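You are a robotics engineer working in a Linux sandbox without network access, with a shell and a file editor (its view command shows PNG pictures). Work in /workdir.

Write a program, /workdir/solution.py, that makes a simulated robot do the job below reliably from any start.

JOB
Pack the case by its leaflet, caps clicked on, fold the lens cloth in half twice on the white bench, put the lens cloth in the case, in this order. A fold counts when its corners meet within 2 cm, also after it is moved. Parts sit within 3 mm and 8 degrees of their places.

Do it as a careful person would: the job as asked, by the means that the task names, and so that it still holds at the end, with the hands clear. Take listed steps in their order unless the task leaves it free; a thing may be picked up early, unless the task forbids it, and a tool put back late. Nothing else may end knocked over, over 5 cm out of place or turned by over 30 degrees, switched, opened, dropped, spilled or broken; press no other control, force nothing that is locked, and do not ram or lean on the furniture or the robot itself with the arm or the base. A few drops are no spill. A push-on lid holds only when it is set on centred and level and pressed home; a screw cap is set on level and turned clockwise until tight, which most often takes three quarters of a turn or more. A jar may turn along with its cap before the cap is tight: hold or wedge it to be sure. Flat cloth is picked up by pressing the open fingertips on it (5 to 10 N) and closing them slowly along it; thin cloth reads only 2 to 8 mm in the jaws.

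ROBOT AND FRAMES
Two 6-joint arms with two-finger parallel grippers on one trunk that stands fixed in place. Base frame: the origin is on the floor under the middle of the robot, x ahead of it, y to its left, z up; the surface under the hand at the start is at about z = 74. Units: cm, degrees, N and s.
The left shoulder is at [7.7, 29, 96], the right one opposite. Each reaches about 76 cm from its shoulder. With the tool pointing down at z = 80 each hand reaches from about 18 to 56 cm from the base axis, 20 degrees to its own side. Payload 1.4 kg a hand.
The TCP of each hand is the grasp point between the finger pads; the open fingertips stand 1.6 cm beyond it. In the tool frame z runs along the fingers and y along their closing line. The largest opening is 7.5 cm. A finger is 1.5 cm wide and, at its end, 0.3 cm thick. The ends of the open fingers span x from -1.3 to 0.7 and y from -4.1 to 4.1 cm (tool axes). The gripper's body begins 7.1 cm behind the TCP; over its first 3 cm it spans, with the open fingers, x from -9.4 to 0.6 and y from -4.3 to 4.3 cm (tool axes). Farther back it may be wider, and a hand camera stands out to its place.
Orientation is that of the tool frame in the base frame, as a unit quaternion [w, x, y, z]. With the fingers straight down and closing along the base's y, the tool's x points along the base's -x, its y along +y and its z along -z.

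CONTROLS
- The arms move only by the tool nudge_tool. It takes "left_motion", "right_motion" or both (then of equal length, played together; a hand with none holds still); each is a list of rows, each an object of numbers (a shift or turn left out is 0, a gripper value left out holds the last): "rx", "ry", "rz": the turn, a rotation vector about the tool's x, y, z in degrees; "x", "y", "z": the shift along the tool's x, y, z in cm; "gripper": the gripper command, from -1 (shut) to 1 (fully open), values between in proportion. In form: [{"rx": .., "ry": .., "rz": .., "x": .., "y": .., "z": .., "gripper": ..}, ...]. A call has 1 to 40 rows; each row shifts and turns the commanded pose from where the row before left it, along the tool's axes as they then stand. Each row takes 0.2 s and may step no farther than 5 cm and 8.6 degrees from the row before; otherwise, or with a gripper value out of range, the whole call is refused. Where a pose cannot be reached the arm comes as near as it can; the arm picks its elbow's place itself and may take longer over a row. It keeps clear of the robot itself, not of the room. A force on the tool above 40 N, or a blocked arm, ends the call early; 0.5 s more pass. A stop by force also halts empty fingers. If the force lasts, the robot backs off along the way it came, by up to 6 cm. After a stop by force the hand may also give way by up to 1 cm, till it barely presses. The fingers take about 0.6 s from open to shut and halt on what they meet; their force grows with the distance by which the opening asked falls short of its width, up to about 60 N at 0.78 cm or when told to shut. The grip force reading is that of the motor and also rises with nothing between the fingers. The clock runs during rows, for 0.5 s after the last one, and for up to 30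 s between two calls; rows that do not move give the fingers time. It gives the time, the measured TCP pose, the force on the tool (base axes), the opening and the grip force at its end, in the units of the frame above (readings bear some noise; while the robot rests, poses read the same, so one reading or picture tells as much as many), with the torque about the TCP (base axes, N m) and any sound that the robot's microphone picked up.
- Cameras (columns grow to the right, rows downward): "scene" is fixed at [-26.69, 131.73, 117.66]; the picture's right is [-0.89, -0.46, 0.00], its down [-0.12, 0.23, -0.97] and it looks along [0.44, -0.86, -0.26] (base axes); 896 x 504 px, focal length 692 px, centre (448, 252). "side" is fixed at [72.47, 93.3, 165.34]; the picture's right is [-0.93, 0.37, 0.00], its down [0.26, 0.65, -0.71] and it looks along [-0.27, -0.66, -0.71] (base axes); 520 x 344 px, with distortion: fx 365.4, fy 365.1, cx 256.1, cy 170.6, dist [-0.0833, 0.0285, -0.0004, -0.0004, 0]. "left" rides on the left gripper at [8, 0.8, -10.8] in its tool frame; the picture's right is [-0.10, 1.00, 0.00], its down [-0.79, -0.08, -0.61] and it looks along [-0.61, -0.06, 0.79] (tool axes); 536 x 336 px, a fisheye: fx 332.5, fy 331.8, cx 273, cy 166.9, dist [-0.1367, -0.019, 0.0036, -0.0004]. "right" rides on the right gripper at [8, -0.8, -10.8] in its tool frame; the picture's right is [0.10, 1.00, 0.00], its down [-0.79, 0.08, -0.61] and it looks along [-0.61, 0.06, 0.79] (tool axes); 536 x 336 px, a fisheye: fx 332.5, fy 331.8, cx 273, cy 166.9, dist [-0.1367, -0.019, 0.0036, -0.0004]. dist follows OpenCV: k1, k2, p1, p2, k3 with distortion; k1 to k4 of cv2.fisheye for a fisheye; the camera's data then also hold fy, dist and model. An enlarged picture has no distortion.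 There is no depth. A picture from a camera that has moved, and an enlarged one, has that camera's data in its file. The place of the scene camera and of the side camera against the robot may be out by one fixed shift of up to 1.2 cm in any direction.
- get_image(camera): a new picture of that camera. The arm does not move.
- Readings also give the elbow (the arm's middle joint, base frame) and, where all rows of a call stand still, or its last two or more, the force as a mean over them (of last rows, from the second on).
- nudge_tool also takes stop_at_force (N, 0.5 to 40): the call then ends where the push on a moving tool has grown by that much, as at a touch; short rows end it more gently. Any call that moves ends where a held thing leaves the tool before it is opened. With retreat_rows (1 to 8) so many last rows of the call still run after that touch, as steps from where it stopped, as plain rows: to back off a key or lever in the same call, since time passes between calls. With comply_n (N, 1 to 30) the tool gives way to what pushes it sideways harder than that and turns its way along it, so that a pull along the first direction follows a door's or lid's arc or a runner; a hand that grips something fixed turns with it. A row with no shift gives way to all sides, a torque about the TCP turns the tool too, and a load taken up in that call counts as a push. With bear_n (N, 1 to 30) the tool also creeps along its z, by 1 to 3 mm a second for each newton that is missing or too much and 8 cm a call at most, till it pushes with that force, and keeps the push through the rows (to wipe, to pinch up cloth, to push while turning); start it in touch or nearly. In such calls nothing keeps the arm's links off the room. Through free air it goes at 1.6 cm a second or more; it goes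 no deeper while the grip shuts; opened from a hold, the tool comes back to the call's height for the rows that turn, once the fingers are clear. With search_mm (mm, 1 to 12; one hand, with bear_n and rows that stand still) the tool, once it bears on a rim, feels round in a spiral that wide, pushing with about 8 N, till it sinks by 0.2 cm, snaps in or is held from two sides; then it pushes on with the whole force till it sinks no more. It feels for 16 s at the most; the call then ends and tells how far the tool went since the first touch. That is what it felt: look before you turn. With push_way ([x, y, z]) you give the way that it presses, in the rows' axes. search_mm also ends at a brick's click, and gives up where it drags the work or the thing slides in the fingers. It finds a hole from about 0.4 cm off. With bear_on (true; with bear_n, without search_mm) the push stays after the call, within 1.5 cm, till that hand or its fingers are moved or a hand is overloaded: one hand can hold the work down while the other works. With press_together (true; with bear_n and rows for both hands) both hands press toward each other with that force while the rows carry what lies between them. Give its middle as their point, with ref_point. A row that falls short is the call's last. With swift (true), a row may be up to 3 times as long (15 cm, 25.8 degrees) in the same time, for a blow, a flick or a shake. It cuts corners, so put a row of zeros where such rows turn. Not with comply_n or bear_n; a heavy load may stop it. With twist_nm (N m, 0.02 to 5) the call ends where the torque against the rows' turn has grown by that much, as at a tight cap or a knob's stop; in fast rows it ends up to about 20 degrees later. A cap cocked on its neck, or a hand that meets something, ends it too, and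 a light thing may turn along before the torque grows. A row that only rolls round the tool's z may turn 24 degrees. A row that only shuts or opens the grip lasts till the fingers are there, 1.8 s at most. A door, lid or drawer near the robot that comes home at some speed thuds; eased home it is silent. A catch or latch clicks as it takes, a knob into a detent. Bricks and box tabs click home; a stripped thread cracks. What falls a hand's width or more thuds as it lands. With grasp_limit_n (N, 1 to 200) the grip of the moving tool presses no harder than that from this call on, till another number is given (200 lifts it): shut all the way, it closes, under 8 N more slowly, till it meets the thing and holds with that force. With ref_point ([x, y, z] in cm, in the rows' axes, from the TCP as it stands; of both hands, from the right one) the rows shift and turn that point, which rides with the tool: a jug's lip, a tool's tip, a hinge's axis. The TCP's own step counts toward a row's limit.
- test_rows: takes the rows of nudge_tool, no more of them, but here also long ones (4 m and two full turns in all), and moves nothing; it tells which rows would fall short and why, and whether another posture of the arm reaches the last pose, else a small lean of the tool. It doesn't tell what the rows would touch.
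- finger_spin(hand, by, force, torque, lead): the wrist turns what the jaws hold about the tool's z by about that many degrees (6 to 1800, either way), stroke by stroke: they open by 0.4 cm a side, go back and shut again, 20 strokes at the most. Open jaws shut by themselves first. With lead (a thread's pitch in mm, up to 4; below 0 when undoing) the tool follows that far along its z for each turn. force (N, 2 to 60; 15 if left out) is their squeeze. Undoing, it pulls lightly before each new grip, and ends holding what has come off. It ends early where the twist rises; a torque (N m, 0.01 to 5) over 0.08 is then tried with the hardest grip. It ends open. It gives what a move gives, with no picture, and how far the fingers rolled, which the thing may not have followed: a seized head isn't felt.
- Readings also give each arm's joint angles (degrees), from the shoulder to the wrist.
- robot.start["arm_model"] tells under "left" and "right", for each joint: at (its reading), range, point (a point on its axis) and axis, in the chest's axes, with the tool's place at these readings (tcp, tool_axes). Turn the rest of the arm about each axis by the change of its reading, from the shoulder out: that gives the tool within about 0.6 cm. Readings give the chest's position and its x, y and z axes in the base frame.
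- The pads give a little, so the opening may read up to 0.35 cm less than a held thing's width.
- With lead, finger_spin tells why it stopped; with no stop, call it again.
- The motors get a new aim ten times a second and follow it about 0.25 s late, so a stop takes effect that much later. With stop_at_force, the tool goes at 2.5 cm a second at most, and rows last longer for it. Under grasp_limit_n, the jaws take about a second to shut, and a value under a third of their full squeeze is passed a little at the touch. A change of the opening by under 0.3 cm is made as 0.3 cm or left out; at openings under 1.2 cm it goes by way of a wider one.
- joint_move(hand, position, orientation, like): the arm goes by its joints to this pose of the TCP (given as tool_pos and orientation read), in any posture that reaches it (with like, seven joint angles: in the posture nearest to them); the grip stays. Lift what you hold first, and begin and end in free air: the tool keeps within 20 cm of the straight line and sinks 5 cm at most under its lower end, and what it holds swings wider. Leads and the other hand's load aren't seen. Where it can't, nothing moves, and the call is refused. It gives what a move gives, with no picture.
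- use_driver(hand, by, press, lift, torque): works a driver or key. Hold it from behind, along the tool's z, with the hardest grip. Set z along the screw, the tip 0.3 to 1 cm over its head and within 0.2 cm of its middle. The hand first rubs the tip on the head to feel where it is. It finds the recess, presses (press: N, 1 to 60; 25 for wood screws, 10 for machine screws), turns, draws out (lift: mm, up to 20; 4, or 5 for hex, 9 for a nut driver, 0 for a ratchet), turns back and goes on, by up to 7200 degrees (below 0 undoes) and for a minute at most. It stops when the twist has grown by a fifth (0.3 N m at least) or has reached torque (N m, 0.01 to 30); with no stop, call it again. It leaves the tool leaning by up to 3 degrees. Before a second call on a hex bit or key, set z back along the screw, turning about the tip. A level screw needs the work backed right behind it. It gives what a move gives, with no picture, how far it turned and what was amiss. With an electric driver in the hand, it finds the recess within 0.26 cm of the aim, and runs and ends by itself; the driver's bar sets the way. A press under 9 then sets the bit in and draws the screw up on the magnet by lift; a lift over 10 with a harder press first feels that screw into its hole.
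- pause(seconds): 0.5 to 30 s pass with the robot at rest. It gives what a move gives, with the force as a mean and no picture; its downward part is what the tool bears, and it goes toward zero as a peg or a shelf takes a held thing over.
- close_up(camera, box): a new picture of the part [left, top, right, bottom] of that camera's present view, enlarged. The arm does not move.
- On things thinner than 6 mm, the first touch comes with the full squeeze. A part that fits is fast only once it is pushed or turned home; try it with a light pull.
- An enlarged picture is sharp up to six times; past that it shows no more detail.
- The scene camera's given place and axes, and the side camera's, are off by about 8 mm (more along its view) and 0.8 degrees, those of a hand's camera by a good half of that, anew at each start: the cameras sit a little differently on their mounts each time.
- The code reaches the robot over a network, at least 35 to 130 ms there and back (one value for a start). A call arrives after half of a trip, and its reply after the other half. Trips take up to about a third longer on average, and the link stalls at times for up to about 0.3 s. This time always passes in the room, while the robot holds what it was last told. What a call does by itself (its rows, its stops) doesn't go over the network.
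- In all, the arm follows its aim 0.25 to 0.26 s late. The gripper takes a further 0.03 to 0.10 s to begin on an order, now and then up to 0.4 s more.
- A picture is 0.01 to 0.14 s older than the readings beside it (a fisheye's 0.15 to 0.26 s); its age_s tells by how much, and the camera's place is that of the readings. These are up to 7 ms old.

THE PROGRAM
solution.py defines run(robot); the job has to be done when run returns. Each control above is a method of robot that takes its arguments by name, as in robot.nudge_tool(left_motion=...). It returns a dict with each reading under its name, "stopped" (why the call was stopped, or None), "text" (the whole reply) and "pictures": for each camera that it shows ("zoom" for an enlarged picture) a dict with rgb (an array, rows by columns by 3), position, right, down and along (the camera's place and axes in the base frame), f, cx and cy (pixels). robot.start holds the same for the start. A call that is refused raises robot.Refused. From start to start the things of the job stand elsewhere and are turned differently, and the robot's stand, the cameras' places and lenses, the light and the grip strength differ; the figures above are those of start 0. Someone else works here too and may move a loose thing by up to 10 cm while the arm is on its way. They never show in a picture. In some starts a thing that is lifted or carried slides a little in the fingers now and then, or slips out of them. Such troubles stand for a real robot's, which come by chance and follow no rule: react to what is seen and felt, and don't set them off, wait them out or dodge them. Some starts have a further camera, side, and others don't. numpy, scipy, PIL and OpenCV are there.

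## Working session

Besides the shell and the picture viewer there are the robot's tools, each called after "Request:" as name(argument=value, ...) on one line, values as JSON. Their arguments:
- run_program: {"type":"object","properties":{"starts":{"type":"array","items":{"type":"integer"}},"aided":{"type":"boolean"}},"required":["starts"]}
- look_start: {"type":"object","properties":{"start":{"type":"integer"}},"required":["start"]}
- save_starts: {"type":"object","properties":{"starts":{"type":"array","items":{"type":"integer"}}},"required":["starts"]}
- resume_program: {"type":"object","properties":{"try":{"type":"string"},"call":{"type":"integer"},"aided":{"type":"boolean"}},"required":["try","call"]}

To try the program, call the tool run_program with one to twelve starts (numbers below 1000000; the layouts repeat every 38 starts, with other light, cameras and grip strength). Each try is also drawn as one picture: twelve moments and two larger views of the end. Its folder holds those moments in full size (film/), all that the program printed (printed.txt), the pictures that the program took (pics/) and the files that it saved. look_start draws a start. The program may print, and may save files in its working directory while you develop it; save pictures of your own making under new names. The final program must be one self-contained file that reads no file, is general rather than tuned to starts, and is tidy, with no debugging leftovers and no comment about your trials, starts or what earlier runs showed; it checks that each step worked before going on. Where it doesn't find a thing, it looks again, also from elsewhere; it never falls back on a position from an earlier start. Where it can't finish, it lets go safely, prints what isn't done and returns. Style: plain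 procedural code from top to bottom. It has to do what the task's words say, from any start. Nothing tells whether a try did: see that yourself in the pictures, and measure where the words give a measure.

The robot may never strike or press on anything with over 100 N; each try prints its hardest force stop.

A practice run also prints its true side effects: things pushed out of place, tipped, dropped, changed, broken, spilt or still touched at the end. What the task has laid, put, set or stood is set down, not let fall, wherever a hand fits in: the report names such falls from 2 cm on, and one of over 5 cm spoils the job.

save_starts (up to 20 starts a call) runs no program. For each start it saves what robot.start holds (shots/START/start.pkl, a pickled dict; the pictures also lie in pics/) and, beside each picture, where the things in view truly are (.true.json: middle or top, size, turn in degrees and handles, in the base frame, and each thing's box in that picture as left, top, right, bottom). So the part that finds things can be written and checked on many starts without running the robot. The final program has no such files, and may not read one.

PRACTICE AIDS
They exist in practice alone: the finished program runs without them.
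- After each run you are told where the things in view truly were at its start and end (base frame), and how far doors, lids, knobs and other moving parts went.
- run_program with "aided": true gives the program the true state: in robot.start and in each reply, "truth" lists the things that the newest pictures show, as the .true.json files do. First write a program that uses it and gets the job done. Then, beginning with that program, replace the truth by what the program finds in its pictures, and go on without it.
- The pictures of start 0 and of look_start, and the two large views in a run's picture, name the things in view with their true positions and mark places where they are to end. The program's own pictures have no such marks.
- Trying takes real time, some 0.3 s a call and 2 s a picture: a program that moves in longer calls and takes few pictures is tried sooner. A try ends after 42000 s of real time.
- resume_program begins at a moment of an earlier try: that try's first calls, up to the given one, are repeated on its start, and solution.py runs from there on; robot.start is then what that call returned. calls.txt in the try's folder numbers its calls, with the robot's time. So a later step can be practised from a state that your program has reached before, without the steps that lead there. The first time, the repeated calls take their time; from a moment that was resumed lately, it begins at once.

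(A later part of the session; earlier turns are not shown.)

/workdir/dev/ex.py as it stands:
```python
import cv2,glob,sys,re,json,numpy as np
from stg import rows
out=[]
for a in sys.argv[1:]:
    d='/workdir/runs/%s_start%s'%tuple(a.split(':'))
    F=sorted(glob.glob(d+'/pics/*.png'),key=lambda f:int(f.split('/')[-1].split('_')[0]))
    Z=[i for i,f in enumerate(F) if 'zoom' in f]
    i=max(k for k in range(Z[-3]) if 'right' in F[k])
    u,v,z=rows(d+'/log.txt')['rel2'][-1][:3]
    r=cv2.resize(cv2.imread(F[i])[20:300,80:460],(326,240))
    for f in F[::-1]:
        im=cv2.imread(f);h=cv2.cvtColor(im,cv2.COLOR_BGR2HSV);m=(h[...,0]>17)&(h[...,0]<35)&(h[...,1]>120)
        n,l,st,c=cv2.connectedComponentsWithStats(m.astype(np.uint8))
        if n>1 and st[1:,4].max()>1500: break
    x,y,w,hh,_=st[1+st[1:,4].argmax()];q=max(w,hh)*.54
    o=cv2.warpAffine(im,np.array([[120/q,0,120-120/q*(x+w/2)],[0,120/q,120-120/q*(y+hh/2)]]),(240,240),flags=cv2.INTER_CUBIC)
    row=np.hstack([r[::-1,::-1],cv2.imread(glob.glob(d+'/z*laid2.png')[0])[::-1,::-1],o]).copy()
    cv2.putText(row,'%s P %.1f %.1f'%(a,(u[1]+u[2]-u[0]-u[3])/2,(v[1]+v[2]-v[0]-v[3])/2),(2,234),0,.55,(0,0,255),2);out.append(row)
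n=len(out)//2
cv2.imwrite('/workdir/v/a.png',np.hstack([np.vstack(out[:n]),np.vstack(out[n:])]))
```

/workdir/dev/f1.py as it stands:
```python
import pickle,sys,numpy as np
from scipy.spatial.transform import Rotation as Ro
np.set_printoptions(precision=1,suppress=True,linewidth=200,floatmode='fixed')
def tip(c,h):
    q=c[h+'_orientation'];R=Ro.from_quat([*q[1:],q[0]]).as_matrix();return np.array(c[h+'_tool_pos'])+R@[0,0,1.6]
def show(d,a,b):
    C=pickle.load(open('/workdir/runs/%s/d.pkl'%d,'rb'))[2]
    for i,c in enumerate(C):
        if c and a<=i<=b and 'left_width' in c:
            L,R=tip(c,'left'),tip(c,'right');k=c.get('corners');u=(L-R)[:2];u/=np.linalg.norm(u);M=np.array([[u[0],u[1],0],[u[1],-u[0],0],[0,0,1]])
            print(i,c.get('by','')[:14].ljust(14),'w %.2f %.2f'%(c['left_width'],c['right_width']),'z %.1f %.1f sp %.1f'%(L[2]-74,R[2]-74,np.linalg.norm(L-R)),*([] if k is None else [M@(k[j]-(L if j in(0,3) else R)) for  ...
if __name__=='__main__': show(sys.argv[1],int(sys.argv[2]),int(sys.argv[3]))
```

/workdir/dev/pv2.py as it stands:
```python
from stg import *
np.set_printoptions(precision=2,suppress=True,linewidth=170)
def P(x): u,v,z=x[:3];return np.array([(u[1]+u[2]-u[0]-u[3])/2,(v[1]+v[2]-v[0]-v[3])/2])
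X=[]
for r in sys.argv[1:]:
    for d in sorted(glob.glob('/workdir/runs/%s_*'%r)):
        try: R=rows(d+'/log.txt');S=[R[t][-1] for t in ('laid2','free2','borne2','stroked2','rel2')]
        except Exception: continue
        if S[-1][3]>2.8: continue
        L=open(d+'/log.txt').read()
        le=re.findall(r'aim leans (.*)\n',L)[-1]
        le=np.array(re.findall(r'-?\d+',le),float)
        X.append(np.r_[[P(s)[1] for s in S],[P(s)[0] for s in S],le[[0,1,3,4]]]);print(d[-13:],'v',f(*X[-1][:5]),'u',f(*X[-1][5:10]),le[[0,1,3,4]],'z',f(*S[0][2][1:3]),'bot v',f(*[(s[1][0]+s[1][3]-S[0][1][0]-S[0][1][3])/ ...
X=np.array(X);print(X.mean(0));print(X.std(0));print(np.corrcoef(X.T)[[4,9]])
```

```bash
cd /workdir/dev; python3 stg.py 123; python3 pv2.py 123; python3 pr.py 123; grep "aim other" /workdir/runs/123_*/log.txt | awk 'NR%4==3' | cut -c24-150 | sed 's/\(\.[0-9]\)[0-9]*/\1/g'; python3 ex.py 123:4377 123:4379 123:4400 123:4386 123:4407 123:4392 123:4396 123:4398 123:4401 123:4381
```

```text
123:4374 |st +.4 +.3 n +.1 |sh +.3 +.3 z 0.9 0.0 w 0.53 0.44 |wa +.0 +1.1 |rel 03 +.4 +1.2 12 +1.1 -.4 P -.2 +.5 z 1.2 1.4 = 1.9
123:4377 |st +.7 +.2 n +.0 |sh +.0 +1.0 z 2.9 0.8 w 0.35 0.37 |wa -.7 +1.3 |rel 03 -.4 +1.3 12 +1.7 -1.0 P +.1 +1.5 z 0.8 1.2 = 3.0
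123:4379 |st +.5 -.2 n -.1 |sh +.5 -.2 z 0.4 0.1 w 0.36 0.39 |wa +.4 -.1 |rel 03 +.5 +.0 12 +.1 -.4 P +.0 +1.9 z 1.1 1.2 = 2.4
123:4381 |st +.4 +.3 n -.2 |sh +.3 +.5 z 0.3 0.1 w 0.49 0.43 |wa +.2 +.4 |rel 03 +.5 +.4 12 +.6 -.3 P +.5 +.2 z 0.9 1.3 = 1.4
123:4386 |st +.3 +.5 n -.1 |sh +.3 +.6 z 0.3 0.0 w 0.46 0.44 |wa +.2 +.6 |rel 03 +.7 +.7 12 +.5 -.1 P +.1 +1.1 z 1.1 1.3 = 1.9
123:4392 |st +.6 +.0 n -.2 |sh +.5 -.1 z 3.1 0.3 w 0.35 0.46 |wa +.6 +.1 |rel 03 +1.3 +.0 12 +1.0 -1.5 P +.3 -.6 z 0.4 1.3 = 2.0
123:4396 |st +.5 +.0 n +.0 |sh +.5 +.1 z 0.7 0.1 w 0.47 0.47 |wa +.4 +.1 |rel 03 +1.1 +.1 12 +.9 -.4 P +.6 -.4 z 0.9 1.2 = 1.9
123:4398 |st +.4 +.5 n -.2 |sh +.3 +.5 z 0.3 0.1 w 0.47 0.39 |wa +.2 +.6 |rel 03 +1.1 +.5 12 +1.0 -.5 P +.1 -.4 z 1.1 1.4 = 1.6
123:4400 |st +.5 -.8 n -.5 |sh +.4 -.6 z 0.5 0.0 w 0.48 0.44 |wa +.6 -.5 |rel 03 +.6 -.5 12 +.5 -.9 P -.4 +1.8 z 0.9 1.3 = 2.8
123:4401 |st +.6 -.5 n -.3 |sh +.2 +.2 z 1.1 0.2 w 0.40 0.49 |wa +.4 +.7 |rel 03 +1.0 +.6 12 +.9 -.8 P -.4 -.6 z 1.3 1.2 = 1.7
123:4403 |st +.5 -.5 n -.5 |sh +.3 -.3 z 0.8 0.1 w 0.40 0.45 |wa +.3 -.2 |rel 03 +.5 +.2 12 +.2 -.4 P +.6 +.6 z 1.2 1.4 = 1.7
123:4407 |st +.4 +1.1 n -.1 |sh +.3 +1.1 z 0.5 0.1 w 0.38 0.44 |wa +.1 +1.1 |rel 03 +.5 +1.1 12 +1.0 -.6 P +.3 +1.0 z 0.9 1.4 = 2.2
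123_start4374 v +.3 +.3 +.3 +.6 +.5 u -3.6 -1.3 -1.2 -.4 -.2 [ 0. 35.  0. 40.] z +1.2 +.3 bot v +.1 +.1 -.3 -.8
123_start4379 v +.2 +.8 +.8 +1.9 +1.9 u -3.3 -1.2 -1.2 -.7 +.0 [ 0. 35.  0. 40.] z +1.2 +.9 bot v +.0 +.1 +.1 -.1
123_start4381 v -.1 +.1 +.2 +.2 +.2 u -3.7 -.7 -.7 +.3 +.5 [ 0. 35.  0. 40.] z +1.3 +1.0 bot v -.0 -.0 -.1 -.5
123_start4386 v +.2 +.8 +1.0 +1.1 +1.1 u -3.6 -1.0 -1.0 -.1 +.1 [ 0. 35.  0. 40.] z +1.4 +1.1 bot v -.0 +.1 -.0 -.7
123_start4392 v -.5 -.7 -.4 -.6 -.6 u -2.8 -.7 -.4 +.2 +.3 [ 0. 35.  0. 40.] z +4.1 +1.2 bot v -.0 +.3 +.3 -.5
123_start4396 v -.2 -.4 -.4 -.3 -.4 u -3.0 -.4 -.4 +.5 +.6 [ 0. 35.  0. 40.] z +1.5 +.9 bot v +.0 +.0 +.0 -.3
123_start4398 v -.2 -.3 -.3 -.4 -.4 u -3.2 -.9 -.9 -.1 +.1 [ 0. 35.  0. 40.] z +1.4 +1.1 bot v -.4 -.1 -.2 -.6
123_start4400 v +.9 +.9 +1.2 +1.7 +1.8 u -3.1 -1.4 -1.6 -.7 -.4 [ 0. 35.  0. 40.] z +1.6 +1.0 bot v -.2 -.1 -.6 -1.0
123_start4401 v -.3 -1.0 -1.0 -.6 -.6 u -2.8 -1.9 -1.8 -.5 -.4 [ 0. 35.  0. 40.] z +1.3 +.4 bot v +.0 +.2 +.2 -.8
123_start4403 v -.3 +.0 +.0 +.8 +.6 u -3.3 -.5 -.5 +.2 +.6 [ 0. 35.  0. 40.] z +1.8 +1.1 bot v +.0 -.2 -.3 -.6
123_start4407 v +.5 +.3 +.5 +1.0 +1.0 u -3.2 -.6 -.6 +.1 +.3 [ 0. 40.  0. 40.] z +1.6 +1.3 bot v -.0 +.0 -.2 -1.1
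[ 0.05  0.09  0.18  0.5   0.45 -3.25 -0.95 -0.93 -0.11  0.15  0.   35.45  0.   40.  ]
[0.4  0.61 0.66 0.85 0.88 0.3  0.43 0.46 0.4  0.33 0.   1.44 0.   0.  ]
[[ 0.81  0.93  0.93  1.    1.   -0.44 -0.17 -0.3  -0.58 -0.23   nan  0.18   nan   nan]
 [-0.45 -0.13 -0.15 -0.18 -0.23 -0.16  0.93  0.93  0.88  1.     nan  0.19   nan   nan]]
4374 -.2 +.5 +.2 +1.3 +7.5 +.0 -.4 -1.1 -.2 +.4 +.0 +2.5 -.3 +2.4 +.2 +.4 +.4
4379 +.0 +1.9 +1.6 -2.2 +8.5 +3.1 -.5 +2.8 +.0 -.5 -.1 +3.1 -.5 +.0 +.0 +.4 +.4
4381 +.5 +.2 +.3 +1.1 +8.0 -.1 -.9 +.0 -.3 +1.2 -.1 +2.6 -.5 +2.7 +.5 +.5 +.4
4386 +.1 +1.1 +.9 +.7 +8.1 -.1 -.7 -.4 -.1 +2.1 +.0 +2.4 -.3 +2.5 +.5 +.5 +.4
4392 +.3 -.6 -.1 +.2 +9.0 +.3 -.7 +.5 -.2 +1.7 +.0 +2.6 -.3 +2.3 +.4 +.3 +.5
4396 +.6 -.4 -.2 +.6 +7.8 +.5 -.6 +.3 -.2 +.6 -.1 +3.1 -.3 +2.6 +.3 +.5 +.5
4398 +.1 -.4 -.2 +.0 +9.0 -.3 -.4 +.1 -.3 +1.3 +.0 +2.5 -.2 +2.8 +.2 +.5 +.4
4400 -.4 +1.8 +.9 -.0 +10.0 +.1 -.6 +.7 -.3 +1.6 -.2 +2.4 -.3 +2.3 +.4 +.5 +.4
4401 -.4 -.6 -.3 -2.2 +8.1 +3.0 -.7 +3.0 +.7 +1.1 +.0 +3.1 -.6 +.1 +.1 +.4 +.5
4403 +.6 +.6 +0.9 +.2 +9.1 -.1 -1.4 -.2 -.9 +.5 +.0 +2.9 -.5 +3.0 +.8 +.4 +.5
4407 +.3 +1.0 +.4 +.6 +7.3 +.0 -1.1 +.3 +.1 +1.4 +.1 +3.0 -.5 +2.9 +.6 +.4 +.5
123 11 [ 0.15  0.45  0.41  0.03  8.40  0.59 -0.74  0.54 -0.14  1.04 -0.04  2.75 -0.38  2.16  0.36  0.42  0.44]
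Pu Pv dPv | Dland | Dshut | Dlaid | drift drift2 | Lmove | Rmove | w
11 [0.33 0.88 0.61 1.11 0.76 1.17 0.28 1.21 0.36 0.70 0.08 0.28 0.13 1.01 0.23 0.05 0.03]
[[ 1.00 -0.23 -0.04  0.46 -0.22 -0.40 -0.57 -0.40 -0.60 -0.10  0.21  0.32 -0.08  0.55  0.65  0.02  0.07]
 [-0.23  1.00  0.92 -0.10  0.19  0.07 -0.04  0.06 -0.15 -0.20 -0.34 -0.13  0.02 -0.12  0.06  0.05 -0.44]
 [-0.04  0.92  1.00 -0.20  0.23  0.18 -0.17  0.13 -0.28 -0.34 -0.29  0.00 -0.13 -0.20  0.13 -0.10 -0.47]]
4374/log.txt:aim other [47.7  12.3] 4.9 10.2 9.8
4377/log.txt:aim other [47.8 14.2] 2.8 9.0 8.1
4379/log.txt:aim other [48.6  2.8] -3.8 9.6 8.6
4381/log.txt:aim other [47.5  6.1] -0.7 9.8 9.0
4386/log.txt:aim other [48.0  8.9] 3.1 9.8 9.3
4392/log.txt:aim other [48.0 12.3] 0.5 9.9 9.2
4396/log.txt:aim other [48.7  8.2] -3.0 10.3 9.9
4398/log.txt:aim other [47.9 12.4] -0.5 9.8 9.5
4400/log.txt:aim other [47.3  8.3] -3.1 10.7 10.2
4401/log.txt:aim other [52.7  4.7] 0.5 9.9 9.0
4403/log.txt:aim other [49.3  4.0] 0.9 9.8 8.8
4407/log.txt:aim other [46.6 11.0] -0.5 9.6 8.6
numpy/lib/_function_base_impl.py:3065: RuntimeWarning: invalid value encountered in divide
  c /= stddev[:, None]
numpy/lib/_function_base_impl.py:3066: RuntimeWarning: invalid value encountered in divide
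  c /= stddev[None, :]
```

View /workdir/v/a.png

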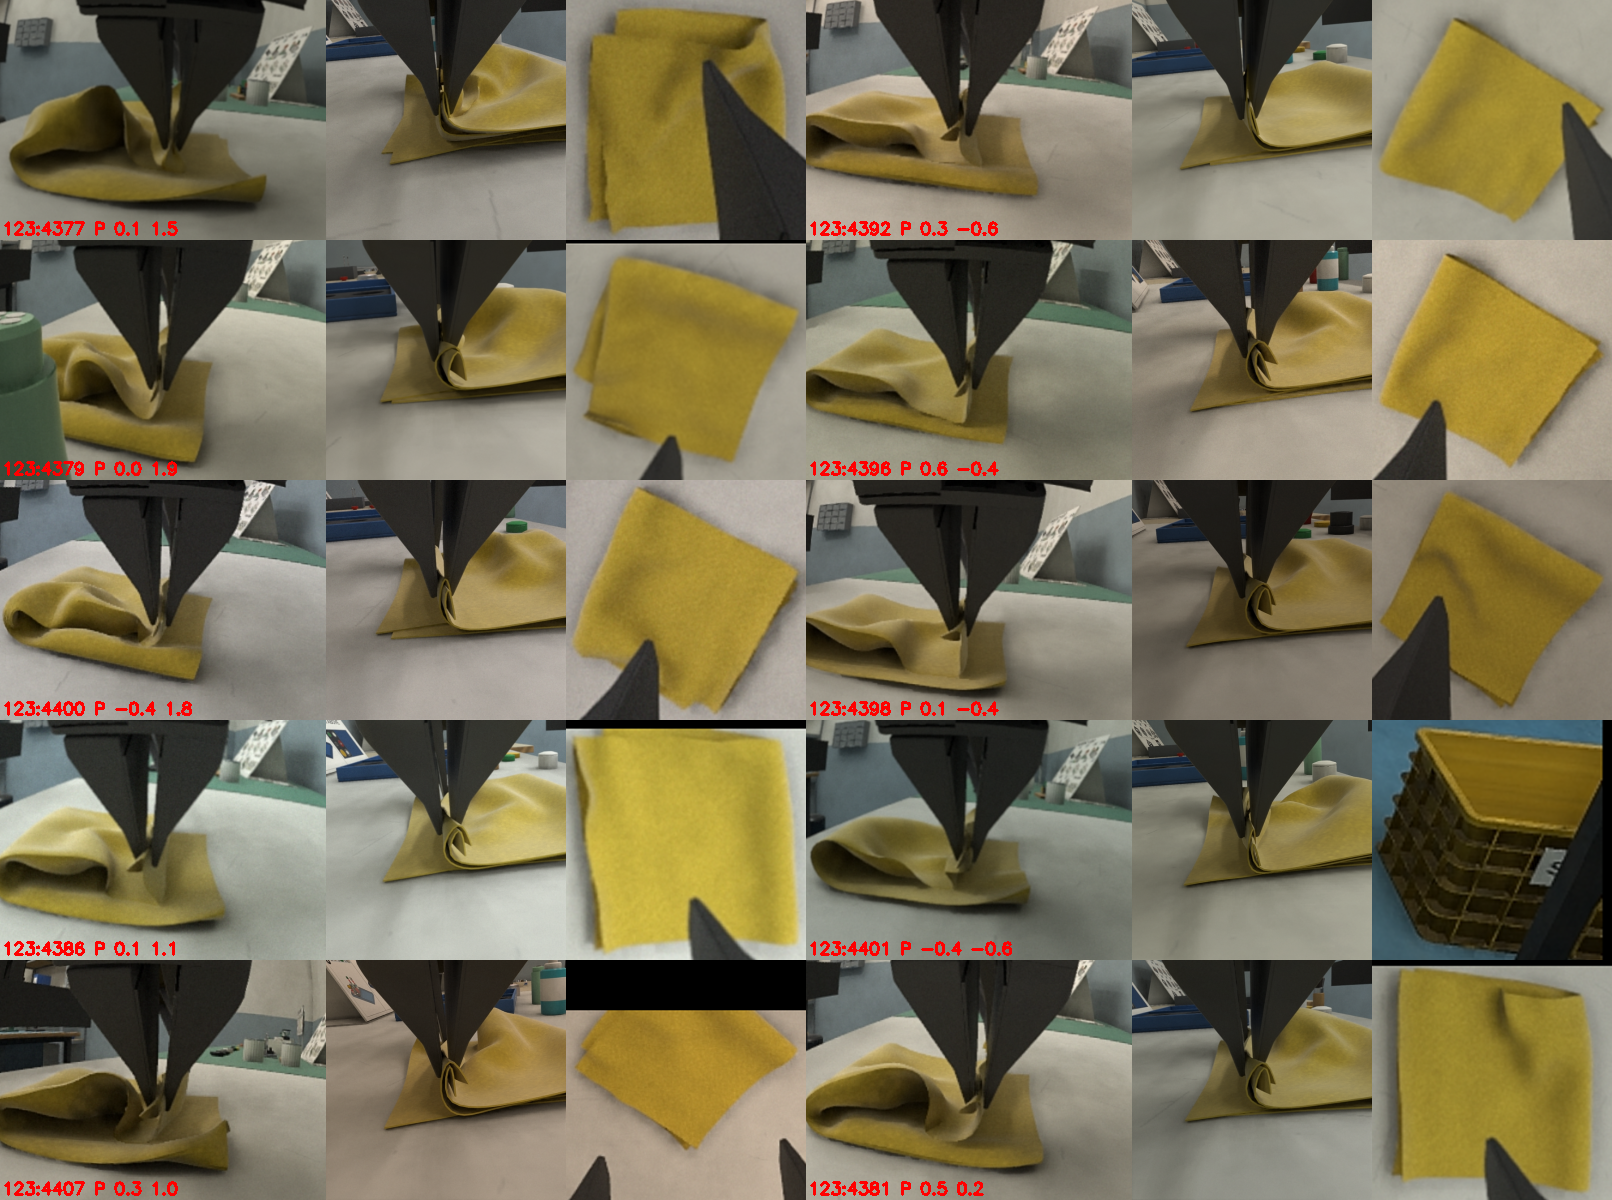

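```bash
cd /workdir/runs; for r in $(seq 92 121); do d=$(ls -d ${r}_* 0${r}_* 2>/dev/null | head -1); [ -n "$d" ] && echo "$r $(grep -h "for along, aside\|for along, z in\|^    far = spots\|^FLIP\|^WAY\|^ASIDE2" $d/solution.py | tr -s ' ' | tr '\n' ' ' | cut -c1-290) $(grep -h '^VAR *=' $d/solution.py | tail -1 | cut -c1-220)"; done | uniq -f1
```

```text
92  for along, z in (-6.9, 13), (-3.9, 10.5):  far = spots(piece, 1, 1) + [-PULL, 1.3] @ axes  for along, aside, z in (-5, 1.5, 5), (-2.5, 1.5, 2.7), (0, .5, 1.8), (0, 0, OPT['endz']):  for along, z in (4.4, .6), (4.4, -.4), (4.4, 2.5), (0, 2.5), (OPT['dip'] - 1.85, .9), (OPT['dip'] - 1.85, - VAR={}
95  for along, z in (-6.9, 13), (-3.9, 10.5):  far = spots(piece, 1, 1) + [-PULL, 1.3] @ axes  for along, aside, z in (-5, 1.5, 5), (-2.5, 1.5, 2.7), (0, .5, 1.8), (0, 0, OPT['endz']):  for along, z in (4.4, .6), (4.4, -.4), (4.4, 2.5), (0, 2.5), (OPT['dip'] - 1.85, .9), (OPT['dip'] - 1.85, - VAR={1391: {'inl': 1.5}, 1414: {'inl': 1.5}, 1417: {'inl': 1.5}, 1411: {'inl': 1.5}, 1410: {'inl': 1.5}, 1436: {'inl': 1.5}, 1429: {'inl': 1.1}, 1452: {'inl': 1.1}, 1455: {'inl': 1.1}, 1449: {'inl': 1.1}, 1448: {'inl': 1
96  for along, z in (6.1 - pull, 13), (9.1 - pull, 10.5):  far = spots(piece, 1, 1) + [-pull, 1.3] @ axes  for along, aside, z in (-5, 1.5, 5), (-2.5, 1.5, 2.7), (0, .5, 1.8), (0, 0, .8):  for along, z in (4.4, .6), (4.4, -.4), (4.4, 2.5), (0, 2.5), (.85, .9), (.85, -.2):  
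97  for along, z in (6.1 - pull, 13), (9.1 - pull, 10.5):  far = spots(piece, 1, 1) + [-pull, 1.3] @ axes  for along, aside, z in (-5, 1.5, 5), (-2.5, 1.5, 2.7), (0, .5, 1.8), (0, 0, .8):  for along, z in (STROKE, .6), (STROKE, -.4), (STROKE, 2.5), (STROKE - 4.4, 2.5), (STROKE - 3.55, .9), (S VAR={2063:A,2056:A,2082:A,2101:B,2094:B,2120:B,2139:C,2132:C}
98  for along, z in (6.1 - pull, 13), (9.1 - pull, 10.5):  far = spots(piece, 1, 1) + [-pull, 1.3] @ axes  for along, aside, z in (-5, 1.5, 5), (-2.5, 1.5, 2.7), (0, .5, 1.8), (0, 0, .8):  for along, z in (STROKE, .6), (STROKE, -.4), (STROKE, 2.5), (STROKE - 4.4, 2.5), (STROKE - 3.55, .9), (S 
100  for along, z in (6.1 - pull, 13), (9.1 - pull, 10.5):  far = spots(piece, 1, 1) + [-pull, 1.3] @ axes  for along, aside, z in (-5, 1.5, 5), (-2.5, 1.5, 2.7), (0, .5, 1.8), (0, 0, .8):  for along, z in (STROKE, .6), (STROKE, -.4), (STROKE, 2.5), (STROKE - 4.4, 2.5), (STROKE - 3.55, .9), (S VAR={s:dict(HEM=HEM-p) for s,p in zip((2215,2208,2234,2253,2246,2272),((-2,0),(2,0),(0,1.8),(0,-1.5),(-1.5,-1.5),(1.5,1.5)))}
101  for along, z in (6.1 - pull, 13), (9.1 - pull, 10.5):  far = spots(piece, 1, 1) + [-pull, 1.3] @ axes  for along, aside, z in (-5, 1.5, 5), (-2.5, 1.5, 2.7), (0, .5, 1.8), (0, 0, .8):  VAR=dict(zip(starts(2),[{}]*6+[dict(EDGE=1.9)]*6))
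102  for along, z in (6.1 - pull, 13), (9.1 - pull, 10.5):  far = spots(piece, 1, 1) + [-pull, 1.3] @ axes  for along, aside, z in (-5, 1.5, 5), (-2.5, 1.5, 2.7), (0, .5, 1.8), (0, 0, .8):  VAR=dict(zip(starts(6),[{}]*3+[dict(BACK=3.6)]*3+[dict(BACK=3.6,SKIM=2)]*3))
103  for along, z in (6.1 - pull, 13), (9.1 - pull, 10.5):  far = spots(piece, 1, 1) + [-pull, 1.3] @ axes  for along, aside, z in (-5, 1.5, 5), (-2.5, 1.5, 2.7), (0, .5, 1.8), (0, 0, .8):  VAR={}
104  for along, z in (6.1 - pull, 13), (9.1 - pull, 10.5):  far = spots(piece, 1, 1) + [-pull, 1.3] @ axes  for along, aside, z in (-5, 1.5, 5), (-2.5, 1.5, 2.7), (0, .5, 1.8), (0, 0, .8):  VAR=dict(zip(starts(12),[A]*6+[B]*6))
105  for along, z in (6.1 - pull, 13), (9.1 - pull, 10.5):  far = spots(piece, 1, 1) + [-pull, 1.3] @ axes  for along, aside, z in (-5, 1.5, 5), (-2.5, 1.5, 2.7), (0, .5, 1.8), (0, 0, .8):  
107  for along, z in (6.1 - pull, 13), (9.1 - pull, 10.5):  far = spots(piece, 1, 1) + [-pull, 2.4] @ axes  for along, aside, z in (-5, 1.5, 5), (-2.5, 1.5, 2.7), (0, .5, 1.8), (0, 0, .8):  VAR=dict(zip(starts(18),[A]*6+[B]*6))
108  for along, z in (6.1 - pull, 13), (9.1 - pull, 10.5):  far = spots(piece, 1, 1) + [-pull, 2.4] @ axes  for along, aside, z in (-5, 1.5, 5), (-2.5, 1.5, 2.7), (0, .5, 1.8), (0, 0, .8):  VAR=dict(zip(starts(22),[V[i//2] for i in range(12)]))
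109  for along, z in (6.1 - pull, 13), (9.1 - pull, 10.5):  far = spots(piece, 1, 1) + [-pull, 2.4] @ axes  for along, aside, z in (-5, 1.5, 5), (-2.5, 1.5, 2.7), (0, .5, 1.8), (0, 0, .8):  VAR=dict(zip(starts(26),[V[i//2] for i in range(12)]));ZOOM=();SKEW=-1
110  for along, z in (6.1 - pull, 13), (9.1 - pull, 10.5):  far = spots(piece, 1, 1) + [-pull, 2.4] @ axes  for along, aside, z in (-5, 1.5, 5), (-2.5, 1.5, 2.7), (0, .5, 1.8), (0, 0, .8):  VAR=dict(zip([3420+k for k in (29,10,1,6,24,0,4,11,33,28,5,21)],[V[i%4] for i in range(12)]));ZOOM=('rel2',)
111  for along, z in (6.1 - pull, 13), (9.1 - pull, 10.5):  far = spots(piece, 1, 1) + [-pull, 2.4] @ axes  for along, aside, z in (-5, 1.5, 5), (-2.5, 1.5, 2.7), (0, .5, 1.8), (0, 0, .8):  
112  for along, z in (6.1 - pull, 13), (9.1 - pull, 10.5):  far = spots(piece, 1, 1) + [-pull, 2.4] @ axes  for along, aside, z in (-5, 1.5, 5), (-2.5, 1.5, 2.7), (0, .5, 1.8), (0, 0, .8):  VAR=dict(zip(starts(34),[V[i%4] for i in range(12)]))
113  for along, z in (6.1 - pull, 13), (9.1 - pull, 10.5):  far = spots(piece, 1, 1) + [-pull, 2.4] @ axes  for along, aside, z in (-5, 1.5, 5), (-2.5, 1.5, 2.7), (0, .5, 1.8), (0, 0, .8):  VAR={s:dict(GRIP=np.array([(0,2.5)[i%2],-4.2])) for i,s in enumerate(S)}
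114  for along, z in (6.1 - pull, 13), (9.1 - pull, 10.5):  far = spots(piece, 1, 1) + [-pull, 2.4] @ axes  for along, aside, z in (-5, 1.5, 5), (-2.5, 1.5, 2.7), (0, .5, 1.8), (0, 0, .8):  VAR={}
115  for along, z in (6.1 - pull, 13), (9.1 - pull, 10.5):  far = spots(piece, 1, 1) + [-pull, 2.4] @ axes  for along, aside, z in (-5, 1.5, 5), (-2.5, 1.5, 2.7), (0, .5, 1.8), (0, 0, .8):  VAR={s:(dict(DI=1.6),dict(DI=.6,LP=35))[i//3%2] for i,s in enumerate(S)}
116  for along, z in (6.1 - pull, 13), (9.1 - pull, 10.5):  far = spots(piece, 1, 1) + [-pull, 2.4] @ axes  for along, aside, z in (-5, 1.5, 5), (-2.5, 1.5, 2.7), (0, .5, 1.8), (0, 0, .8):  VAR={s:(dict(DI=-.45),dict(DI=-.8))[i//3%2] for i,s in enumerate(S)}
117  for along, z in (6.1 - pull, 13), (9.1 - pull, 10.5):  far = spots(piece, 1, 1) + [-pull, 2.4] @ axes  for along, aside, z in (-5, 1.5, 5), (-2.5, 1.5, 2.7), (0, .5, 1.8), (0, 0, .8):  VAR={s:V[i%3] for i,s in enumerate(S)}
118  for along, z in (6.1 - pull, 13), (9.1 - pull, 10.5):  far = spots(piece, 1, 1) + [-pull, 2.4] @ axes  for along, aside, z in (-5, 1.5, 5), (-2.5, 1.5, 2.7), (0, .5, 1.8), (0, 0, .8):  VAR={}
120  for along, z in (6.1 - pull, 13), (9.1 - pull, 10.5):  far = spots(piece, 1, 1) + [-pull, 2.4] @ axes  for along, aside, z in (-5, 1.5, 5), (-2.5, 1.5, 2.7), (0, .5, 1.8), (0, 0, .8):  VAR={s:dict(SHUT=(.3,.38)[i%2]) for i,s in enumerate(S)}
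121  for along, z in (6.1 - pull, 13), (9.1 - pull, 10.5):  far = spots(piece, 1, 1) + [-pull, 2.4] @ axes  for along, aside, z in (-5, 1.5, 5), (-2.5, 1.5, 2.7), (0, .5, 1.8), (0, 0, .8):  VAR={}
```

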